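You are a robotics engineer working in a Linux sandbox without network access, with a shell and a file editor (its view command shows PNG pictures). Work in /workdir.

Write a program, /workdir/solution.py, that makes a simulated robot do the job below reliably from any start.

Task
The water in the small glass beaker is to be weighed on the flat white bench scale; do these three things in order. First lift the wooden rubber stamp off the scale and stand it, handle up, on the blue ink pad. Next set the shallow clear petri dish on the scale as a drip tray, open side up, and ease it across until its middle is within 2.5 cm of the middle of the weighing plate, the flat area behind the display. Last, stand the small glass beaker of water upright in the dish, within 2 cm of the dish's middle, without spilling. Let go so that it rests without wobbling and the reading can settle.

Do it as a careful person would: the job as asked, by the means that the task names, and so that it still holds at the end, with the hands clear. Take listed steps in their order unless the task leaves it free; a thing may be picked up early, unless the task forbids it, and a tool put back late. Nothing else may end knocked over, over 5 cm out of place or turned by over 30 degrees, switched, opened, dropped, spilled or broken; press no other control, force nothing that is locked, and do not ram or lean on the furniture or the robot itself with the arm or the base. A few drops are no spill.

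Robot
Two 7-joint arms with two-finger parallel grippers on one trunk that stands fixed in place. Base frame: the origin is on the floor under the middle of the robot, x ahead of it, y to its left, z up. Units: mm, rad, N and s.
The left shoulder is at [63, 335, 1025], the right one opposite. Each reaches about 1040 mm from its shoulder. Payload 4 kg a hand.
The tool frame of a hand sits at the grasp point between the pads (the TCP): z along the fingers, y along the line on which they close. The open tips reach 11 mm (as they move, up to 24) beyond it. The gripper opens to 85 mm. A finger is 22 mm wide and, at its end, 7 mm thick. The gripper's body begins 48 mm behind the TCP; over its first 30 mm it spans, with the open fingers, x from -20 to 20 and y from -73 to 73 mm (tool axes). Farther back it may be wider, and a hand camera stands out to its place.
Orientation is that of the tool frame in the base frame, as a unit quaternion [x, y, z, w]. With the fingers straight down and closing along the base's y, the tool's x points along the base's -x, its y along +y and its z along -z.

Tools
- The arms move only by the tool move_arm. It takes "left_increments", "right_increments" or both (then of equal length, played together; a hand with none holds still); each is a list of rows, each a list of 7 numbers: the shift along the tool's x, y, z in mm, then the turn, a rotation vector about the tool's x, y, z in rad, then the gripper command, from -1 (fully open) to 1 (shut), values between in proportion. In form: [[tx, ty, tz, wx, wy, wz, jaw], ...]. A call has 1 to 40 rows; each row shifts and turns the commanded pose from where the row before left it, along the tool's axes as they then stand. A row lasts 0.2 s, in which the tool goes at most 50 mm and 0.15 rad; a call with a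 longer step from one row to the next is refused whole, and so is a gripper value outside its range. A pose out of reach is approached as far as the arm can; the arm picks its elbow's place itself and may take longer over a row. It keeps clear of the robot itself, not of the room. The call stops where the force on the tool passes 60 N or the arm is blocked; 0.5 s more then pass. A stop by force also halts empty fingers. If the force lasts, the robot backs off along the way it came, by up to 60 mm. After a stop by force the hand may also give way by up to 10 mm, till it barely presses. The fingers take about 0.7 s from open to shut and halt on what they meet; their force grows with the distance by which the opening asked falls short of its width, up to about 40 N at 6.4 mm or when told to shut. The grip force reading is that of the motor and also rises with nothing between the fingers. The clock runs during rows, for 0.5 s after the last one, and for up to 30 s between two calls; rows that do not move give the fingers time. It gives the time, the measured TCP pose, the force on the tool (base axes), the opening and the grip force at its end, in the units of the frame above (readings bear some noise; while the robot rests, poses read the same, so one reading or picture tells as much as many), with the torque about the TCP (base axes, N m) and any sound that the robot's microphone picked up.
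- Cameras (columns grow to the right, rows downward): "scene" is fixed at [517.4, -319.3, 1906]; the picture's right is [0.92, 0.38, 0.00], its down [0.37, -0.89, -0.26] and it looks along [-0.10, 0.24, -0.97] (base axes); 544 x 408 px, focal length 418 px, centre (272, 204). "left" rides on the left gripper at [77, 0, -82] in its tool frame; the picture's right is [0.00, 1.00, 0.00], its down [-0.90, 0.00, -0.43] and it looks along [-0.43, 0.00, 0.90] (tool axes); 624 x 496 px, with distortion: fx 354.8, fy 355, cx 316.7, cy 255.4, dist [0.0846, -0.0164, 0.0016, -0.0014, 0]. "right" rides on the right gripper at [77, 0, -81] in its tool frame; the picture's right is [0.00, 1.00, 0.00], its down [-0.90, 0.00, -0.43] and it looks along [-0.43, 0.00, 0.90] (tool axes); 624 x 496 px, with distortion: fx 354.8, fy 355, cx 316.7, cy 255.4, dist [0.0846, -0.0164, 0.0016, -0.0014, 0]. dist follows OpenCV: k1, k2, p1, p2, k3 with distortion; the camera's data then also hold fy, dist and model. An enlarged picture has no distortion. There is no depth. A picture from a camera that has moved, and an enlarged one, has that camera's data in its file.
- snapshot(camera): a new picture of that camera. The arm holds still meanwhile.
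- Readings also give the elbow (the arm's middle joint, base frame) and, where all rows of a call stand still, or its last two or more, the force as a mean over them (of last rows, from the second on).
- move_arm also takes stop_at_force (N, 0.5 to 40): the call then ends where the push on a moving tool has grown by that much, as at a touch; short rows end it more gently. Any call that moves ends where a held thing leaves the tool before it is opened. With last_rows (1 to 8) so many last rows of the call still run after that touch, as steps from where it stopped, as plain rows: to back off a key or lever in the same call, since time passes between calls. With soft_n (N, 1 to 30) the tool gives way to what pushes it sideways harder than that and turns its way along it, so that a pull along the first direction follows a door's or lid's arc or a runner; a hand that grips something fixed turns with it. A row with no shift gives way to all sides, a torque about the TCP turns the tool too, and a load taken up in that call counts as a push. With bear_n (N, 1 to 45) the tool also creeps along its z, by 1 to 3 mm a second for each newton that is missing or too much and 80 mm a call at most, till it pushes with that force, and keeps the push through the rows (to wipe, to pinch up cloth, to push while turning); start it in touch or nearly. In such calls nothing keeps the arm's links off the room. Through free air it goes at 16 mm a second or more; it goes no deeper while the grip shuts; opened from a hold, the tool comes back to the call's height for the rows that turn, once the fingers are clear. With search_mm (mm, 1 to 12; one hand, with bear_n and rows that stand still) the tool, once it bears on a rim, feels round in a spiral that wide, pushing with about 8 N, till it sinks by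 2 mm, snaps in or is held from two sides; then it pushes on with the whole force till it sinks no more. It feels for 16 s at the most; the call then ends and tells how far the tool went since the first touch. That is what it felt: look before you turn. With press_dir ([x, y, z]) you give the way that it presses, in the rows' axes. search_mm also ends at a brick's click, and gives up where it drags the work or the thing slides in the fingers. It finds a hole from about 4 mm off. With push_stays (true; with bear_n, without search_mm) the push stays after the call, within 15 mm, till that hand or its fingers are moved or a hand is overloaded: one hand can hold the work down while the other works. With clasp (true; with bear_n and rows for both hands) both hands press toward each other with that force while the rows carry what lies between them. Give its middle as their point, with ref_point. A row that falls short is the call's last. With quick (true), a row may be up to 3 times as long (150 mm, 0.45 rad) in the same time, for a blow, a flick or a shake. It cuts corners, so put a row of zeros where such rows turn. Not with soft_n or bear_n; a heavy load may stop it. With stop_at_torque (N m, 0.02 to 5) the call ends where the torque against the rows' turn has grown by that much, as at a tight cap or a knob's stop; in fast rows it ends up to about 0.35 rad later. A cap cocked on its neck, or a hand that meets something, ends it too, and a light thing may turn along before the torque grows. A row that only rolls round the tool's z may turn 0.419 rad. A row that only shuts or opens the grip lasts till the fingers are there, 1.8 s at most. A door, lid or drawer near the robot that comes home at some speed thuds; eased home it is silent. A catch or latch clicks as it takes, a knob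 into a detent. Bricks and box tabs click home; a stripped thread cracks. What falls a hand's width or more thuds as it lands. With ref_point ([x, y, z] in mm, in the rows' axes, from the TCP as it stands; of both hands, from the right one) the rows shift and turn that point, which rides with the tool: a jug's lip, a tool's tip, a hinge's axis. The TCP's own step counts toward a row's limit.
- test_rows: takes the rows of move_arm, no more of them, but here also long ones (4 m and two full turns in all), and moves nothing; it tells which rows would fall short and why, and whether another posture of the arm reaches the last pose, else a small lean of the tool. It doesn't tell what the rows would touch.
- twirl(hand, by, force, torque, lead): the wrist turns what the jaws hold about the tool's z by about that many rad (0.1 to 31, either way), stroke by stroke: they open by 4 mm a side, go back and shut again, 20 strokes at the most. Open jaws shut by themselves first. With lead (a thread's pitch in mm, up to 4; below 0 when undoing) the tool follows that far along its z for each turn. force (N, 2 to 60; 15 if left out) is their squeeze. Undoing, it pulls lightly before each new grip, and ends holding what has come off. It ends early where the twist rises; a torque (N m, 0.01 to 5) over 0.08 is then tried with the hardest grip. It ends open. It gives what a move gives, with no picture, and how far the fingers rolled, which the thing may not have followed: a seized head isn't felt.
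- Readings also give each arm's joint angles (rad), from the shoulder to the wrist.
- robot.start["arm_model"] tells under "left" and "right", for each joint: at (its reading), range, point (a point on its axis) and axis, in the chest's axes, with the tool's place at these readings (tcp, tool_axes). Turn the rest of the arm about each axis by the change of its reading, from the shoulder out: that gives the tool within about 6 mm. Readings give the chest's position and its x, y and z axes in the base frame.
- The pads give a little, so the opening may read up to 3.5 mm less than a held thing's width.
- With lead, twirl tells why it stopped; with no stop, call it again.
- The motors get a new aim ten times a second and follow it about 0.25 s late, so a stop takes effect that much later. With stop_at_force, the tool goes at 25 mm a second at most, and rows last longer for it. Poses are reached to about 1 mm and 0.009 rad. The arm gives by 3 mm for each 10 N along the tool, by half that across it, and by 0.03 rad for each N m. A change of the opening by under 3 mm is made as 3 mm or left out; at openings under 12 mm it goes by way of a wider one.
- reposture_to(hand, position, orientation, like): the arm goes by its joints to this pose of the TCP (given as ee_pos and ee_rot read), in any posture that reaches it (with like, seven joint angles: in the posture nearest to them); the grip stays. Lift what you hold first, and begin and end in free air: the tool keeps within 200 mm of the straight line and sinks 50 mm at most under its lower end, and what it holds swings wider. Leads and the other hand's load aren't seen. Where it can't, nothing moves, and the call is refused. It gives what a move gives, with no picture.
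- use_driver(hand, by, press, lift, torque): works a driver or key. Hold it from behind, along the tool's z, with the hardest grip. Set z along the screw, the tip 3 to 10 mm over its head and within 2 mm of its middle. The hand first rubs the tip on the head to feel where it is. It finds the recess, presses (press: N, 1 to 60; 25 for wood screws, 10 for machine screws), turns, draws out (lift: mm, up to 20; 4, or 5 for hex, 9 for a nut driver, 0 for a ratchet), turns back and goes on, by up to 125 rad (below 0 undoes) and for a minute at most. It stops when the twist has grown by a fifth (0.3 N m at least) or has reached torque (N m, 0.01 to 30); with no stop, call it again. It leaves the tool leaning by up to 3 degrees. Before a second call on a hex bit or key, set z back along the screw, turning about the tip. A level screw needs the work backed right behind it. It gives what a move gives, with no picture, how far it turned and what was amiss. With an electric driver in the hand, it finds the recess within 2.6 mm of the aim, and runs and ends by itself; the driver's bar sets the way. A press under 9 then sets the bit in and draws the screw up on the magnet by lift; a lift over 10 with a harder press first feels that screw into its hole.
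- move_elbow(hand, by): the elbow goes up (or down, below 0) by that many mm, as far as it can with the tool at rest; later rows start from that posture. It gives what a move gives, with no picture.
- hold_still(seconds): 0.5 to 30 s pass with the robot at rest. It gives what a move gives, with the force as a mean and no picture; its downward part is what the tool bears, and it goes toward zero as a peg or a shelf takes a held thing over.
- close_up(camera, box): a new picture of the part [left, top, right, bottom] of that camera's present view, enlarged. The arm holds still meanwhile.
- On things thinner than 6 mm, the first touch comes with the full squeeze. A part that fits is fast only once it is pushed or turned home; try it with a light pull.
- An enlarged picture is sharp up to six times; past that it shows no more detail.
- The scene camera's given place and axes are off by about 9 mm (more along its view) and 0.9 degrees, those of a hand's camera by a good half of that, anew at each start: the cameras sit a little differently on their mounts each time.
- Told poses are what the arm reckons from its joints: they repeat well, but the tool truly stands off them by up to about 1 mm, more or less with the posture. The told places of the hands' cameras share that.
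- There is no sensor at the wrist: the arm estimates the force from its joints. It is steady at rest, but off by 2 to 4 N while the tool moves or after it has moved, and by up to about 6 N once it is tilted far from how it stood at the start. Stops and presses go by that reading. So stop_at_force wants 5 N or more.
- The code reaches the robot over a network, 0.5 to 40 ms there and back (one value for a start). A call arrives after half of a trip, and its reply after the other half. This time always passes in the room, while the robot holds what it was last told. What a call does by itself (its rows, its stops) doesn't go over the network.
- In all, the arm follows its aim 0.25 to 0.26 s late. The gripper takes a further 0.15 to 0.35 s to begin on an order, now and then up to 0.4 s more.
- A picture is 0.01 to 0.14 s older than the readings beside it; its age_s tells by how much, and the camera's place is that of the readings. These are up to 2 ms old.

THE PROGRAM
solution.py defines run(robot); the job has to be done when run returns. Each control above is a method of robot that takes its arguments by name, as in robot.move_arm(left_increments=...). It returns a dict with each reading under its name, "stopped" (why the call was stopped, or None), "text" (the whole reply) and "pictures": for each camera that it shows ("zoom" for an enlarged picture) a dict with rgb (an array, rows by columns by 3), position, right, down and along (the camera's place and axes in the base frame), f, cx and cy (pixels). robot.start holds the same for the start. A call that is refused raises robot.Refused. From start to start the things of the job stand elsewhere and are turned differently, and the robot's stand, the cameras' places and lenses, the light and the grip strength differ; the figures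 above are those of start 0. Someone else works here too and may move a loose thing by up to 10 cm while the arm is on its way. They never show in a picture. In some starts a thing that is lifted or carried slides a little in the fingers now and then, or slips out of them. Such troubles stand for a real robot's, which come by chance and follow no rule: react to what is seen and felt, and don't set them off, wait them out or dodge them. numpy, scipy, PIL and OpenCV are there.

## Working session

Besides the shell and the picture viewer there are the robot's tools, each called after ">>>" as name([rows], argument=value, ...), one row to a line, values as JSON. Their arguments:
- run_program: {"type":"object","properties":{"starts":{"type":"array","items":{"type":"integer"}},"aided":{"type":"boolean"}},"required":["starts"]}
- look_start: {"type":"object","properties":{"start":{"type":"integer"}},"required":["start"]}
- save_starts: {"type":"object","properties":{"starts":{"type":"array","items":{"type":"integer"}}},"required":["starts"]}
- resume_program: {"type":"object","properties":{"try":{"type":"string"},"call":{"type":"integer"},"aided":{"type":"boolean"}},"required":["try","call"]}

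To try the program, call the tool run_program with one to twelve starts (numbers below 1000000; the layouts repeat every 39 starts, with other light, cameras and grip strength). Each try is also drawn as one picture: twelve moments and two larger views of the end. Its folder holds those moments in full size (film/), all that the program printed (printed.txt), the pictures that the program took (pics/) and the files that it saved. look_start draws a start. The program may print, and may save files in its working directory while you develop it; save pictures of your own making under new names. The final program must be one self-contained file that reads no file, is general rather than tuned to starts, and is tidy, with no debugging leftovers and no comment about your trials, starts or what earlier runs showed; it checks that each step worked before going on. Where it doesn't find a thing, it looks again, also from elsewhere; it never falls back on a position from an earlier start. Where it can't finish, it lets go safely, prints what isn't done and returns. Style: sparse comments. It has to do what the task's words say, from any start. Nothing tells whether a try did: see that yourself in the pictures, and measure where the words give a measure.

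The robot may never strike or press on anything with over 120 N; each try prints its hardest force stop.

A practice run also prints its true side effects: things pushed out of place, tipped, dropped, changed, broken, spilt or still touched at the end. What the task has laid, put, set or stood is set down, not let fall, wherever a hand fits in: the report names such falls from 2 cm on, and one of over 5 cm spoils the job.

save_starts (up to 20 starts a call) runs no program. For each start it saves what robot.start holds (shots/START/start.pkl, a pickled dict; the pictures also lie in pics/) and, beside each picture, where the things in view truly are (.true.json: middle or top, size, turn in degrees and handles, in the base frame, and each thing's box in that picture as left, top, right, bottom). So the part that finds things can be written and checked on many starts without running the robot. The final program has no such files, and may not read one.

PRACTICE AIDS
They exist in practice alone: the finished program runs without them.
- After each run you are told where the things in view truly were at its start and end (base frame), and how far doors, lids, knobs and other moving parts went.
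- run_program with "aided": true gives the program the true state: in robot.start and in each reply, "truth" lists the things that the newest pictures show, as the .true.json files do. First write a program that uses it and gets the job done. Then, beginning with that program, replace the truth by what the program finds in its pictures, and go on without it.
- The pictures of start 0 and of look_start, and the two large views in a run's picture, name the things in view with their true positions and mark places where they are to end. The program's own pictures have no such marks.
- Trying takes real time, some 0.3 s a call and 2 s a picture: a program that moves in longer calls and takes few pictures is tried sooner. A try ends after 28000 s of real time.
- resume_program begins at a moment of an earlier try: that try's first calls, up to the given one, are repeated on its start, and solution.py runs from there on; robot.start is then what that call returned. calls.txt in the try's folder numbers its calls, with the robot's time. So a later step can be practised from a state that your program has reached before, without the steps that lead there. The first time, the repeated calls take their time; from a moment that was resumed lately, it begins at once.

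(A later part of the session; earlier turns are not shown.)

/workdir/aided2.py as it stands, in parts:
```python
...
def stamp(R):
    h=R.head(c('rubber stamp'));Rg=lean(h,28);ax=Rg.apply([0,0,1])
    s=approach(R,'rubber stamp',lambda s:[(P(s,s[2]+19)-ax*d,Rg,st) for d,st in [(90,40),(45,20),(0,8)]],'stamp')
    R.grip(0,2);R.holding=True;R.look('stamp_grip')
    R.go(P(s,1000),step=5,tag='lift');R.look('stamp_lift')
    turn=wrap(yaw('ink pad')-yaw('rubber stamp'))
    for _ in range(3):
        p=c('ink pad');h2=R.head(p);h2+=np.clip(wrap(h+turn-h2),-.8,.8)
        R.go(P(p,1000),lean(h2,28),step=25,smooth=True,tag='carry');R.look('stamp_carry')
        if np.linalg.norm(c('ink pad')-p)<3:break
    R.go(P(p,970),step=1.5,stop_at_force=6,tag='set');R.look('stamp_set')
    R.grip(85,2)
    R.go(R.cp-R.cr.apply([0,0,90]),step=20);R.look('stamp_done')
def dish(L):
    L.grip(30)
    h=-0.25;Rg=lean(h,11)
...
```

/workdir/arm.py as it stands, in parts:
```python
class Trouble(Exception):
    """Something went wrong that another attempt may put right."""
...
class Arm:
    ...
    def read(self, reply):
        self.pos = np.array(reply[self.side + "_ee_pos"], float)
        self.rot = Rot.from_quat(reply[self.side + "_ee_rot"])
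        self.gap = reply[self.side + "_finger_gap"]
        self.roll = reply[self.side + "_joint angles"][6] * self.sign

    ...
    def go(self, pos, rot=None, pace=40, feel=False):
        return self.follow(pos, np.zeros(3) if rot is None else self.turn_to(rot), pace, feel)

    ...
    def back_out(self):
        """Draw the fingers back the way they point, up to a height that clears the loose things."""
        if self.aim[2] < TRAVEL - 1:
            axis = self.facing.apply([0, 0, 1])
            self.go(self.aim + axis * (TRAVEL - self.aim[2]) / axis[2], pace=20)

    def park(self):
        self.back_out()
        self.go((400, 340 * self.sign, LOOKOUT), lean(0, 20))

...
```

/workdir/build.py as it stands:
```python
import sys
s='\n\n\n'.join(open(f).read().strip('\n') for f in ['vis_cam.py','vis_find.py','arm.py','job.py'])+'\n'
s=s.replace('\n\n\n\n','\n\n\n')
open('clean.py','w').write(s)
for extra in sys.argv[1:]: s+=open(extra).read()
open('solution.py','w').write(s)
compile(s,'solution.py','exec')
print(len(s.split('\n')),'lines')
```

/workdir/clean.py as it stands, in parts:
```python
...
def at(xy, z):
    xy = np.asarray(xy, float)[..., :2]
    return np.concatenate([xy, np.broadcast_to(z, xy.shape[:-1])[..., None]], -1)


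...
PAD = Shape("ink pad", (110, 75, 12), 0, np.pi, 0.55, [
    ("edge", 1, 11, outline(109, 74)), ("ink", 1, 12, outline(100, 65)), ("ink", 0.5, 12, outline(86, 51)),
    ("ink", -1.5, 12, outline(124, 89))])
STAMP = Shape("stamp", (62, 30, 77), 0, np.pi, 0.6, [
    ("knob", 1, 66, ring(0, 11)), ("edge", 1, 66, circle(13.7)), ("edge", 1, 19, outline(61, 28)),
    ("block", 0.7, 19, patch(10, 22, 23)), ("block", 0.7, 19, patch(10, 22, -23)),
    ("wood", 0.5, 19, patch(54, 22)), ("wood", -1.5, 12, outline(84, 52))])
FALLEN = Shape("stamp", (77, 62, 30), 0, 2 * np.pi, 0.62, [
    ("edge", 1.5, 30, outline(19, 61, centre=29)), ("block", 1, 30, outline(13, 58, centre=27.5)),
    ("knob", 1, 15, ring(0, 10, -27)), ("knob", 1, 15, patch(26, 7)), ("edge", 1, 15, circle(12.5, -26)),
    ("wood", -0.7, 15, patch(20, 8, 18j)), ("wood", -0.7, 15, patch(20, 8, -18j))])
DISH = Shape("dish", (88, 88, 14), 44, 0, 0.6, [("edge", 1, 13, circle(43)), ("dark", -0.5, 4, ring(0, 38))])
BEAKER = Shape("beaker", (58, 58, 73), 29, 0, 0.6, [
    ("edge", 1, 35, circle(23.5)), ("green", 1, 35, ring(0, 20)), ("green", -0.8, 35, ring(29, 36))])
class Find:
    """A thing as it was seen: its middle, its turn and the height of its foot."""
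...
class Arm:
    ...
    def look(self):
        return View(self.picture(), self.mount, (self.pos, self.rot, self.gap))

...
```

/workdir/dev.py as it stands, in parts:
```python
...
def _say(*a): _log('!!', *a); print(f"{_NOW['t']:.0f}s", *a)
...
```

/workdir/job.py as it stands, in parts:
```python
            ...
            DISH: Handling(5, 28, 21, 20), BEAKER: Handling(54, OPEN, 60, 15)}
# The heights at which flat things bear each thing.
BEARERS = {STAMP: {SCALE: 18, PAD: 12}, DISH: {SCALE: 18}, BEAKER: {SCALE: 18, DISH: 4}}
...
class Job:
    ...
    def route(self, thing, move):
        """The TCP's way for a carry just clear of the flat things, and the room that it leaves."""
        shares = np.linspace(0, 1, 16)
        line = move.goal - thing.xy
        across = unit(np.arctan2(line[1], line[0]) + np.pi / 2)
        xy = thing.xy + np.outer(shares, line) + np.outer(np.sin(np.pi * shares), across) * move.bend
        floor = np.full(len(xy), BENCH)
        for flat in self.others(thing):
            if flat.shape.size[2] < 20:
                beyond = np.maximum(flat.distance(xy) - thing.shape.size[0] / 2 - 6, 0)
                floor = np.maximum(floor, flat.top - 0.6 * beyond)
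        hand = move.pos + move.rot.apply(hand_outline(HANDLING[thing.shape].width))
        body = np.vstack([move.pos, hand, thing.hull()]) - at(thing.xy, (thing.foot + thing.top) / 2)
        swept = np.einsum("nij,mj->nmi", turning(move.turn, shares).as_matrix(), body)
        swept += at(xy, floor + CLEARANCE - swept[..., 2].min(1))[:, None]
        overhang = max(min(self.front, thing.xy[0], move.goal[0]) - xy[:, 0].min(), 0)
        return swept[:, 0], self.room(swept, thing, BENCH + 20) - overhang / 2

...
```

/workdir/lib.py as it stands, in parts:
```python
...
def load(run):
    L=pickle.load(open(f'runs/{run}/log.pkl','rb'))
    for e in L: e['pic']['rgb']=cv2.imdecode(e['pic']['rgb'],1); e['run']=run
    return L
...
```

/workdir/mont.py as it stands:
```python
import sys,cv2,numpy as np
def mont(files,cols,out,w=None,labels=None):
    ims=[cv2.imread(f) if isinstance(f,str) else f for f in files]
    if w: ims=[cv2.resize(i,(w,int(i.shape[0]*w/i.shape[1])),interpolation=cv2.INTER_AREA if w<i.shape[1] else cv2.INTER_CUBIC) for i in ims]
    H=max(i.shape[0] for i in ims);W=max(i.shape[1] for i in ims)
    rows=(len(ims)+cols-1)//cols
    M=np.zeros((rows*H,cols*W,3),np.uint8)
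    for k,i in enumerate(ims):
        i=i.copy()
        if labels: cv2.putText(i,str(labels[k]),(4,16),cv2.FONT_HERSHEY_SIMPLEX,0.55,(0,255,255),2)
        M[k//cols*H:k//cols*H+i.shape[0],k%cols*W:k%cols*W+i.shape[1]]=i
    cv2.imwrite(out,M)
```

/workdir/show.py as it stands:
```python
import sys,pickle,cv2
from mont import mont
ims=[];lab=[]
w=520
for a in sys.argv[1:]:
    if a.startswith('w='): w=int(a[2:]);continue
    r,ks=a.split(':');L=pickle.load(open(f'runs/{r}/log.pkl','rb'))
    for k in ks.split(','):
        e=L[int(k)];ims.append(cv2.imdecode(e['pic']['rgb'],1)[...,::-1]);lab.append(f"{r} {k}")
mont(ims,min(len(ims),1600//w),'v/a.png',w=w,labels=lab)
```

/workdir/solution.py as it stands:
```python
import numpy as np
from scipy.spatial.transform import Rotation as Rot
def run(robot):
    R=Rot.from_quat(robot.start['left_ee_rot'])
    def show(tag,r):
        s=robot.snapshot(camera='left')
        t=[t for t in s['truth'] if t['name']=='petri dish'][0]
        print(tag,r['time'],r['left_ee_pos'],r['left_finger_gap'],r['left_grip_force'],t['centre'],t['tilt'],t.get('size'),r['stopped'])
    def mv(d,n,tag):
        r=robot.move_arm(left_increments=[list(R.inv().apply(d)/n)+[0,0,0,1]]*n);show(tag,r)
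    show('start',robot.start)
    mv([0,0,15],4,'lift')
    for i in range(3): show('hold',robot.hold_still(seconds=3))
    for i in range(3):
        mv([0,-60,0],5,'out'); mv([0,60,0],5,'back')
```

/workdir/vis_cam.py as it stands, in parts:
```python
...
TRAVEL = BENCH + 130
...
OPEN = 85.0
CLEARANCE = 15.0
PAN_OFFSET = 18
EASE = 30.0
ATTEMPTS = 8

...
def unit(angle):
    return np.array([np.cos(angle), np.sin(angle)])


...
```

```bash
cd /workdir && python - <<'E'
s=open('arm.py').read()
old=s[s.index('        if self.aim[2] < TRAVEL - 1:'):s.index('    def park')]
new='''        for _ in range(3):
            axis = self.facing.apply([0, 0, 1])
            with suppress(Trouble):
                if self.aim[2] < TRAVEL - 1:
                    self.go(self.aim + axis * (TRAVEL - self.aim[2]) / axis[2], pace=20)
                return
        raise Trouble(f"the {self.side} hand cannot draw back")

'''
s=s.replace(old,new);open('arm.py','w').write(s)
s=open('job.py').read()
old=s[:s.index('# The heights at which')]
new='''# How a thing is handled: its width in the grip, the opening on the way in, how far short of it
# the last look is taken, and the carry's clearance and pace (mm a row).
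Handling = namedtuple("Handling", "width opening short clearance pace")
HANDLING = {STAMP: Handling(29, OPEN, 45, 15, 22), FALLEN: Handling(62, 78, 45, 15, 18),
            DISH: Handling(5, 28, 21, 15, 20), BEAKER: Handling(54, OPEN, 60, 22, 15)}
'''
s=s.replace(old,new).replace("floor + CLEARANCE -","floor + HANDLING[thing.shape].clearance -");open('job.py','w').write(s)
s=open('vis_cam.py').read().replace("CLEARANCE = 15.0\n","").replace("ATTEMPTS = 8","ATTEMPTS = 10");open('vis_cam.py','w').write(s)
E
cat > inj_beaker.py <<'E'


# ---- practice only: misplace the dish or the beaker once ----
_sb0 = Job.stand_beaker
_md0 = Job.move_dish
_once = set()
def _rng(s): return np.random.default_rng(int(abs(s.things[PAD].xy[1]) * 1000) % 9973)
def _md(s):
    if 'd' in _once: return _md0(s)
    _once.add('d'); rng = _rng(s)
    if rng.random() < 0.5: return _md0(s)
    _once.add('b'); off = rng.uniform(22, 50) * unit(rng.uniform(-np.pi, np.pi)); off[1] = np.clip(off[1], -40, 10)
    pan = s.pan; true = pan(); s.pan = lambda: true + off
    _md0(s); del s.pan
    _say('dish left off by', off); s.things[DISH] = Find(DISH, true, 0, 928, 1); s.skip = True
_dis0 = Job.dish_is_set
def _dis(s):
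    if getattr(s, 'skip', False): s.skip = False; return True
    return _dis0(s)
def _sb(s, goal):
    if 'b' in _once: return _sb0(s, goal)
    _once.add('b'); rng = _rng(s); rng.random(); off = rng.uniform(15, 30) * unit(rng.uniform(-np.pi, np.pi))
    _say('beaker aimed off by', off); _sb0(s, goal + off)
Job.stand_beaker, Job.move_dish, Job.dish_is_set = _sb, _md, _dis
E
python build.py dev.py inj_beaker.py
```

```text
968 lines
```

>>> run_program(starts=[31,33,34,35,36,37], aided=true)

```text
start 31: the program ran to its end; ended at 251 s after 152 calls; force stops 0; side effects: beaker tipped; picture: runs/015_start31/film.png
truly, at the start (base frame, mm): rubber stamp middle [645.0, -24.0, 966.0], turned 66.0 degrees; ink pad middle [596.0, -389.0, 916.0], turned -116.0 degrees; petri dish middle [554.0, 177.0, 917.0], turned -57.0 degrees; bench scale pan top [638.0, -50.0, 928.0], turned -90.0 degrees; small beaker middle [692.0, 119.0, 947.0], turned 129.0 degrees; bench scale tare button middle [534.0, -105.0, 929.0], slid to -0.0 (shut 0.0, open 2.0); bench scale middle [620.0, -50.0, 919.0], turned -90.0 degrees
truly, at the end (base frame, mm): rubber stamp middle [598.0, -388.0, 960.0], turned 63.0 degrees; ink pad middle [596.0, -389.0, 916.0], turned -116.0 degrees; petri dish middle [639.0, -49.0, 935.0], turned -79.0 degrees; bench scale pan top [638.0, -50.0, 928.0], turned -90.0 degrees; small beaker middle [646.0, -50.0, 973.0], turned 94.0 degrees; bench scale tare button middle [534.0, -105.0, 929.0], slid to -0.0 (shut 0.0, open 2.0); bench scale middle [620.0, -50.0, 919.0], turned -90.0 degrees; long wing bolt middle [806.0, -314.0, 965.0], turned 78.0 degrees; long wing bolt middle [806.0, -370.0, 965.0], turned 152.0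 degrees
truly, parts that move: bench scale tare button slides from 0 (shut) to 2 (open) mm: -0 at the start, -0 to -0 on the way, -0 at the end
122s dish left off by [-27.9  10. ]
Done: the stamp stands on the ink pad, and the beaker in the dish on the scale.

start 33: the program ran to its end; ended at 182 s after 97 calls; force stops 0; side effects: none; picture: runs/015_start33/film.png
truly, at the start (base frame, mm): rubber stamp middle [575.0, 45.0, 966.0], turned 132.0 degrees; ink pad middle [633.0, -213.0, 916.0], turned 85.0 degrees; petri dish middle [577.0, 223.0, 917.0], turned 79.0 degrees; bench scale pan top [638.0, 0.0, 928.0], turned -90.0 degrees; small beaker middle [705.0, 148.0, 947.0], turned -104.0 degrees; bench scale tare button middle [534.0, -55.0, 929.0], slid to -0.0 (shut 0.0, open 2.0); bench scale middle [620.0, 0.0, 919.0], turned -90.0 degrees; sieve lid middle [680.0, 444.0, 972.0], turned -90.0 degrees; test sieve middle [680.0, 444.0, 944.0], turned -122.0 degrees; sieve pan middle [680.0, 444.0, 920.0], turned -90.0 degrees
truly, at the end (base frame, mm): rubber stamp middle [635.0, -211.0, 960.0], turned 84.0 degrees; ink pad middle [633.0, -213.0, 916.0], turned 85.0 degrees; petri dish middle [637.0, -5.0, 935.0], turned 63.0 degrees; bench scale pan top [638.0, 0.0, 928.0], turned -90.0 degrees; small beaker middle [637.0, -6.0, 969.0], turned -118.0 degrees; bench scale tare button middle [534.0, -55.0, 929.0], slid to -0.0 (shut 0.0, open 2.0); long wing bolt middle [806.0, -320.0, 965.0], turned 152.0 degrees; long wing bolt middle [806.0, -264.0, 965.0], turned 78.0 degrees
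truly, parts that move: bench scale tare button slides from 0 (shut) to 2 (open) mm: -0 at the start, -0 to -0 on the way, -0 at the end
125s beaker aimed off by [  3.3 -18.6]
Done: the stamp stands on the ink pad, and the beaker in the dish on the scale.

start 34: the program ran to its end; ended at 155 s after 79 calls; force stops 0; side effects: none; picture: runs/015_start34/film.png
truly, at the start (base frame, mm): rubber stamp middle [576.0, -29.0, 966.0], turned -25.0 degrees; ink pad middle [607.0, -272.0, 916.0], turned -46.0 degrees; petri dish middle [588.0, 205.0, 917.0], turned -21.0 degrees; bench scale pan top [638.0, 0.0, 928.0], turned -90.0 degrees; small beaker middle [712.0, 148.0, 947.0], turned -127.0 degrees; bench scale tare button middle [534.0, -55.0, 929.0], slid to -0.0 (shut 0.0, open 2.0); bench scale middle [620.0, 0.0, 919.0], turned -90.0 degrees; sieve lid middle [680.0, 444.0, 972.0], turned -90.0 degrees; test sieve middle [680.0, 444.0, 944.0], turned -122.0 degrees; sieve pan middle [680.0, 444.0, 920.0], turned -90.0 degrees
truly, at the end (base frame, mm): rubber stamp middle [607.0, -272.0, 960.0], turned -46.0 degrees; ink pad middle [607.0, -272.0, 916.0], turned -46.0 degrees; petri dish middle [635.0, 10.0, 935.0], turned -45.0 degrees; bench scale pan top [638.0, 0.0, 928.0], turned -90.0 degrees; small beaker middle [638.0, 0.0, 969.0], turned -141.0 degrees; sieve lid middle [680.0, 444.0, 972.0], turned -90.0 degrees; test sieve middle [680.0, 444.0, 944.0], turned -122.0 degrees; sieve pan middle [680.0, 444.0, 920.0], turned -90.0 degrees; bench scale tare button middle [534.0, -55.0, 929.0], slid to -0.0 (shut 0.0, open 2.0); long wing bolt middle [806.0, -320.0, 965.0], turned 152.0 degrees; long wing bolt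 middle [806.0, -264.0, 965.0], turned 78.0 degrees
truly, parts that move: bench scale tare button slides from 0 (shut) to 2 (open) mm: -0 at the start, -0 to -0 on the way, -0 at the end
120s dish left off by [-0.7 10. ]
Done: the stamp stands on the ink pad, and the beaker in the dish on the scale.

start 35: the program ran to its end; ended at 197 s after 107 calls; force stops 0; side effects: none; picture: runs/015_start35/film.png
truly, at the start (base frame, mm): rubber stamp middle [640.0, 19.0, 966.0], turned -171.0 degrees; ink pad middle [548.0, -415.0, 916.0], turned -101.0 degrees; petri dish middle [505.0, 222.0, 917.0], turned 18.0 degrees; bench scale pan top [588.0, 0.0, 928.0], turned -90.0 degrees; small beaker middle [627.0, 238.0, 947.0], turned -58.0 degrees; bench scale tare button middle [484.0, -55.0, 929.0], slid to -0.0 (shut 0.0, open 2.0); bench scale middle [570.0, 0.0, 919.0], turned -90.0 degrees
truly, at the end (base frame, mm): rubber stamp middle [549.0, -412.0, 960.0], turned 78.0 degrees; ink pad middle [548.0, -415.0, 916.0], turned -101.0 degrees; petri dish middle [587.0, 1.0, 935.0], turned -10.0 degrees; bench scale pan top [588.0, 0.0, 928.0], turned -90.0 degrees; small beaker middle [584.0, 1.0, 969.0], turned -80.0 degrees; sieve lid middle [630.0, 444.0, 972.0], turned -90.0 degrees; test sieve middle [630.0, 444.0, 944.0], turned -122.0 degrees; sieve pan middle [630.0, 444.0, 920.0], turned -90.0 degrees; bench scale tare button middle [484.0, -55.0, 929.0], slid to -0.0 (shut 0.0, open 2.0); long wing bolt middle [756.0, -320.0, 965.0], turned 152.0 degrees; long wing bolt middle [756.0, -264.0, 965.0], turned 78.0 degrees; long wing bolt middle [755.0, -198.0, 965.0], turned 4.0 degrees; soil core middle [762.0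, -452.0, 939.0], turned -105.0 degrees; bench scale middle [570.0, 0.0, 919.0], turned -90.0 degrees; long wing bolt middle [755.0, -137.0, 965.0], turned -70.0 degrees
truly, parts that move: bench scale tare button slides from 0 (shut) to 2 (open) mm: -0 at the start, -0 to -0 on the way, -0 at the end
140s beaker aimed off by [16.4  6.4]
Done: the stamp stands on the ink pad, and the beaker in the dish on the scale.

start 36: the program ran to its end; ended at 201 s after 120 calls; force stops 0; side effects: beaker tipped; spilled 61 ml or g; something was spilt; picture: runs/015_start36/film.png
truly, at the start (base frame, mm): rubber stamp middle [607.0, 35.0, 966.0], turned -147.0 degrees; ink pad middle [647.0, -191.0, 916.0], turned 115.0 degrees; petri dish middle [581.0, 162.0, 917.0], turned 115.0 degrees; bench scale pan top [638.0, 0.0, 928.0], turned -90.0 degrees; small beaker middle [685.0, 248.0, 947.0], turned -101.0 degrees; bench scale tare button middle [534.0, -55.0, 929.0], slid to -0.0 (shut 0.0, open 2.0); bench scale middle [620.0, 0.0, 919.0], turned -90.0 degrees; sieve lid middle [680.0, 444.0, 972.0], turned -90.0 degrees; test sieve middle [680.0, 444.0, 944.0], turned -122.0 degrees; sieve pan middle [680.0, 444.0, 920.0], turned -90.0 degrees
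truly, at the end (base frame, mm): rubber stamp middle [644.0, -192.0, 960.0], turned 114.0 degrees; ink pad middle [647.0, -191.0, 916.0], turned 115.0 degrees; petri dish middle [681.0, -11.0, 935.0], turned 76.0 degrees; bench scale pan top [638.0, 0.0, 928.0], turned -90.0 degrees; small beaker middle [593.0, 21.0, 955.0], turned -114.0 degrees; sieve lid middle [680.0, 444.0, 972.0], turned -90.0 degrees; test sieve middle [680.0, 444.0, 944.0], turned -122.0 degrees; sieve pan middle [680.0, 444.0, 920.0], turned -90.0 degrees; bench scale tare button middle [534.0, -55.0, 929.0], slid to -0.0 (shut 0.0, open 2.0); long wing bolt middle [806.0, -320.0, 965.0], turned 152.0 degrees; long wing bolt middle [806.0, -264.0, 965.0], turned 78.0 degrees
truly, parts that move: bench scale tare button slides from 0 (shut) to 2 (open) mm: -0 at the start, -0 to -0 on the way, -0 at the end
136s dish left off by [ 42.3 -10.3]
197s trouble: the beaker was not found @ beaker_is_set/locate
Not done (the beaker was not found): the beaker is not stood in the dish.

start 37: the program ran to its end; ended at 163 s after 85 calls; force stops 0; side effects: none; picture: runs/015_start37/film.png
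truly, at the start (base frame, mm): rubber stamp middle [568.0, 8.0, 966.0], turned -51.0 degrees; ink pad middle [511.0, -368.0, 916.0], turned -101.0 degrees; petri dish middle [520.0, 190.0, 917.0], turned -90.0 degrees; bench scale pan top [588.0, 0.0, 928.0], turned -90.0 degrees; small beaker middle [638.0, 236.0, 947.0], turned -55.0 degrees; bench scale tare button middle [484.0, -55.0, 929.0], slid to -0.0 (shut 0.0, open 2.0); bench scale middle [570.0, 0.0, 919.0], turned -90.0 degrees; long wing bolt middle [755.0, -137.0, 965.0], turned -70.0 degrees; long wing bolt middle [755.0, -197.0, 965.0], turned 4.0 degrees
truly, at the end (base frame, mm): rubber stamp middle [512.0, -363.0, 960.0], turned -95.0 degrees; ink pad middle [511.0, -368.0, 916.0], turned -101.0 degrees; petri dish middle [587.0, 2.0, 935.0], turned -107.0 degrees; bench scale pan top [588.0, 0.0, 928.0], turned -90.0 degrees; small beaker middle [577.0, -6.0, 973.0], turned -75.0 degrees; sieve lid middle [630.0, 444.0, 972.0], turned -90.0 degrees; test sieve middle [630.0, 444.0, 944.0], turned -122.0 degrees; sieve pan middle [630.0, 444.0, 920.0], turned -90.0 degrees; bench scale tare button middle [484.0, -55.0, 929.0], slid to -0.0 (shut 0.0, open 2.0); long wing bolt middle [756.0, -320.0, 965.0], turned 152.0 degrees; long wing bolt middle [756.0, -264.0, 965.0], turned 78.0 degrees; long wing bolt middle [755.0, -197.0, 965.0], turned 4.0 degrees; soil core middle [762.0, -452.0, 939.0], turned -105.0 degrees; bench scale middle [570.0, 0.0, 919.0], turned -90.0 degrees; long wing bolt middle [755.0, -137.0, 965.0], turned -70.0 degrees; long wing bolt middle [814.0, -322.0, 965.0], turned -171.0 degrees
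truly, parts that move: bench scale tare button slides from 0 (shut) to 2 (open) mm: -0 at the start, -0 to -0 on the way, -0 at the end
125s beaker aimed off by [-18.4 -18.7]
Done: the stamp stands on the ink pad, and the beaker in the dish on the scale.
```

```bash
cd /workdir && f(){ echo == $1; cut -c1-170 runs/015_start$1/log.txt | awk -v a=$2 -v b=$3 '$1>a && $1<b' | grep -v "look_down/g\|close_in/g\|back_out\|match scale\|match stamp\|  pic.*close_in" | sed 's/move_beaker\/stand_beaker\///;s/move_beaker\/_sb\/stand_beaker\///; s/stopped in row.*force.*/TOUCH/; s/F \[.*\] gap/gap/'; }; f 37 122 170; f 31 135 260 | grep -v move_dish; python - <<'E'
import pickle
for s in (31,37): print(len(pickle.load(open(f'runs/015_start{s}/log.pkl','rb'))))
E
python show.py 015_start31:-1 015_start37:-1 015_start35:-1
```

```text
== 37
125.3 #65       > dish [588.0, 2.0, 935.0] -107.0 0
125.3 #65   pic 15 _dis/dish_is_set/locate/look_down
125.3 #65     match dish [590.5   2.8] yaw 0 foot 928 score 0.94 err [2.5 0.8] ok
125.3 #65 !! beaker aimed off by [-18.4 -18.7]
125.3 #66     plan beaker [643.3 236.  955. ] [ -9.7 -36. ] goal [572.2 -15.9] turn [  0.    0.  -24.9] 0
128.6 #68     match beaker [640.4 235. ] yaw 0 foot 910 score 0.92 err [ 2.4 -1. ] ok
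130.2 #70     match beaker [639.  235.6] yaw 0 foot 910 score 0.91 err [ 1.  -0.4] ok
131.0 #72     match beaker [639.7 235.4] yaw 0 foot 910 score 0.91 err [ 1.7 -0.6] ok
134.2 #73 l grasp/go/follow [639.0, 235.2, 955.6] gap 85.3  
136.2 #74 l grasp/take/grip [639.4, 235.5, 956.3] gap 53.0  
138.0 #75 l carry/go/follow [639.0, 234.7, 978.7] gap 53.0  
144.7 #76 l carry/follow [571.1, -15.9, 1008.7] gap 53.0  
148.9 #77 l set_down/lower/go/follow [570.9, -15.6, 988.0] gap 53.0 TOUCH
149.7 #78 l set_down/lower/go/follow [570.7, -15.5, 989.7] gap 53.0  
151.3 #79 l set_down/lower/go/follow [570.6, -15.6, 988.3] gap 53.0 TOUCH
152.6 #80 l let_go/grip [570.7, -15.5, 988.2] gap 83.0  
155.7 #83       > beaker [577.0, -6.0, 973.0] -75.0 17
155.7 #83   pic 19 beaker_is_set/locate/look_down
155.7 #83     match dish [586.7   0.7] yaw 0 foot 928 score 0.69 err [-0.3 -1.3] ok
155.7 #83     match beaker [582.7  -5.9] yaw 0 foot 932 score 0.71 err [5.7 0.1] ok
160.0 #84 l park/go/follow [398.4, 339.9, 1145.1] gap 83.0  
162.5 #85 cpu 21.990655212 mounts [ 1.7 -0.9 -0.5  0. ] [-1.4 -2.  -0.3 -0. ]
== 31
139.6 #72 l carry/follow [639.7, -49.9, 1009.7] gap 54.5  
143.6 #73 l set_down/lower/go/follow [639.5, -49.7, 987.4] gap 54.5 TOUCH
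144.4 #74 l set_down/lower/go/follow [639.7, -49.8, 988.9] gap 54.5  
146.1 #75 l set_down/lower/go/follow [639.6, -49.8, 987.4] gap 54.5 TOUCH
147.6 #76 l let_go/grip [639.6, -49.8, 987.4] gap 84.9  
150.6 #79       > beaker [612.0, -44.0, 973.0] 106.0 39
150.6 #79   pic 18 beaker_is_set/locate/look_down
150.6 #79     match dish [609.6 -38.3] yaw 0 foot 928 score 0.68 err [0.6 0.7] ok
150.6 #79     match beaker [608.3 -44.1] yaw 0 foot 932 score 0.58 err [-3.7 -0.1] NO
151.9 #81   pic 19 beaker_is_set/locate/look_down
151.9 #81     match beaker [607.5 -43.8] yaw 0 foot 932 score 0.56 err [-4.5  0.2] NO
153.0 #83   pic 20 beaker_is_set/locate/look_down
153.0 #83     match beaker [607.9 -44.1] yaw 0 foot 932 score 0.55 err [-4.1 -0.1] NO
153.8 #85   pic 21 beaker_is_set/locate/look_down
153.8 #85     match beaker [608.1 -45. ] yaw 0 foot 932 score 0.54 err [-3.9 -1. ] NO
155.3 #87   pic 22 beaker_is_set/locate/look_down
155.3 #87     match beaker [608.3 -42.4] yaw 0 foot 932 score 0.80 err [-3.7  1.6] ok
155.3 #88     plan beaker [608.3 -42.4 977. ] [-34.7 -36. ] goal [694.4 118.9] turn [ 0.   0.  15.8] 0
157.0 #90     match beaker [606.4 -44.4] yaw 0 foot 932 score 0.76 err [-5.6 -0.4] ok
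158.2 #92     match beaker [602.3 -40.7] yaw 0 foot 932 score 0.64 err [-9.7  3.3] ok
159.1 #94     match beaker [605.5 -44.2] yaw 0 foot 932 score 0.72 err [-6.5 -0.2] ok
162.3 #95 l grasp/go/follow [605.7, -43.9, 977.7] gap 84.9  
164.3 #96 l grasp/take/grip [605.6, -43.9, 978.0] gap 55.7  
166.6 #97 l carry/go/follow [605.6, -43.8, 1009.8] gap 55.7  
171.5 #98 l carry/follow [695.0, 118.7, 977.9] gap 55.7  
175.9 #99 l set_down/lower/go/follow [694.9, 120.1, 956.0] gap 55.7 TOUCH
177.4 #100 l let_go/grip [695.0, 120.0, 956.1] gap 85.1  
180.8 #103       > beaker [697.0, 117.0, 951.0] 110.0 39
180.8 #103   pic 26 move_beaker/locate/look_down
180.8 #103     match beaker [692.8 117.9] yaw 0 foot 910 score 0.73 err [-4.2  0.9] ok
180.8 #104     plan dish [630.5  -1.7 957.3] [-34.3 -11. ] goal [658.  -25.8] turn [0.  0.  0.6] 0
184.7 #107     match dish [610.2 -38.6] yaw 0 foot 928 score 0.95 err [1.2 0.4] ok
186.5 #109     match dish [611.4 -38.9] yaw 0 foot 928 score 0.94 err [2.4 0.1] ok
187.3 #111     match dish [611.3 -39. ] yaw 0 foot 928 score 0.94 err [2.3 0. ] ok
211.7 #126       > dish [639.0, -49.0, 935.0] -79.0 0
211.7 #126   pic 30 move_beaker/_dis/dish_is_set/locate/look_down
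211.7 #126     match dish [642.6 -47.4] yaw 0 foot 928 score 0.93 err [3.6 1.6] ok
211.7 #127     plan beaker [692.8 117.9 955. ] [-19. -36.] goal [642.6 -47.4] turn [  0.    0.  -14.4] 0
214.6 #129     match beaker [693.7 116.1] yaw 0 foot 910 score 0.79 err [-3.3 -0.9] ok
216.2 #131     match beaker [690.9 117. ] yaw 0 foot 910 score 0.58 err [-6.1 -0. ] NO
218.8 #134     match beaker [692.4 117.8] yaw 0 foot 910 score 0.75 err [-4.6  0.8] ok
218.8 #135     plan beaker [692.4 117.8 955. ] [-19. -36.] goal [642.6 -47.4] turn [  0.    0.  -14.4] 0
220.1 #137     match beaker [693.3 116.9] yaw 0 foot 910 score 0.79 err [-3.7 -0.1] ok
221.7 #139     match beaker [691.  116.9] yaw 0 foot 910 score 0.59 err [-6.  -0.1] NO
222.5 #141     match beaker [691.1 116.8] yaw 0 foot 910 score 0.58 err [-5.9 -0.2] NO
225.7 #142 l grasp/go/follow [692.7, 116.9, 955.0] gap 84.9  
227.8 #143 l grasp/take/grip [692.6, 117.0, 955.4] gap 55.7  
229.5 #144 l carry/go/follow [692.3, 116.8, 977.2] gap 55.7  
234.2 #145 l carry/follow [642.4, -47.8, 1009.2] gap 55.7  
239.7 #146 l set_down/lower/go/follow [642.0, -47.7, 977.5] gap 55.7 TOUCH
241.2 #147 l let_go/grip [642.2, -47.5, 977.4] gap 85.1  
244.5 #150       > beaker [646.0, -50.0, 973.0] 94.0 39
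244.5 #150   pic 37 beaker_is_set/locate/look_down
244.5 #150     match dish [643.  -46.5] yaw 0 foot 928 score 0.64 err [4.  2.5] ok
244.5 #150     match beaker [641.9 -48.5] yaw 0 foot 932 score 0.66 err [-4.1  1.5] ok
248.8 #151 l park/go/follow [400.5, 340.7, 1145.4] gap 85.1  
251.3 #152 cpu 23.714904169 mounts [ 1.  -1.   0.3 -0. ] [-1.5  0.5 -0.1 -0. ]
38
20
```

View /workdir/v/a.png

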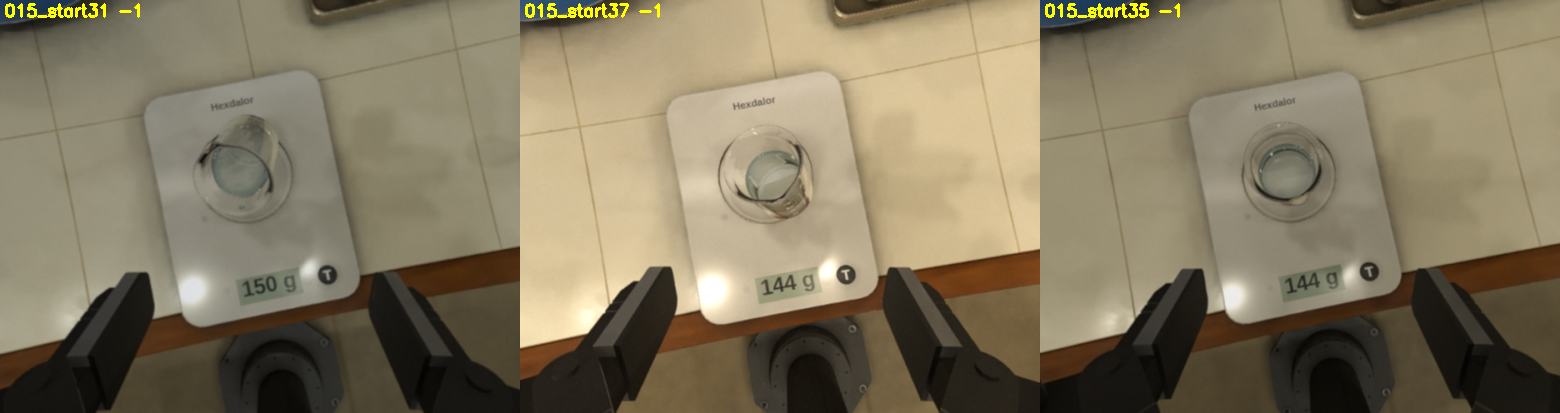

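```bash
cd /workdir && cat > inj_pics.py <<'E'


# ---- practice only: pictures with the beaker held over the dish ----
_carry0 = Job.carry
def _carry(s, thing, move):
    if thing.shape is BEAKER: s.arm.look()
    _carry0(s, thing, move)
    if thing.shape is not BEAKER: return
    rng = np.random.default_rng(int(abs(thing.xy[1]) * 1000) % 9973)
    arm = s.arm; home = arm.aim.copy()
    arm.look()
    for r in (8, 16, 25, 40, 70):
        off = r * unit(rng.uniform(-np.pi, np.pi)); off[0] = min(off[0], 30)
        arm.go(home + at(off, 0), pace=15); arm.look()
    arm.go(home, pace=15)
Job.carry = _carry
_sd0 = Job.set_down
def _sd(s, foot):
    _sd0(s, foot)
    if s.arm.gap > 45: s.arm.look()
Job.set_down = _sd
E
python build.py dev.py inj_pics.py
```

```text
965 lines
```

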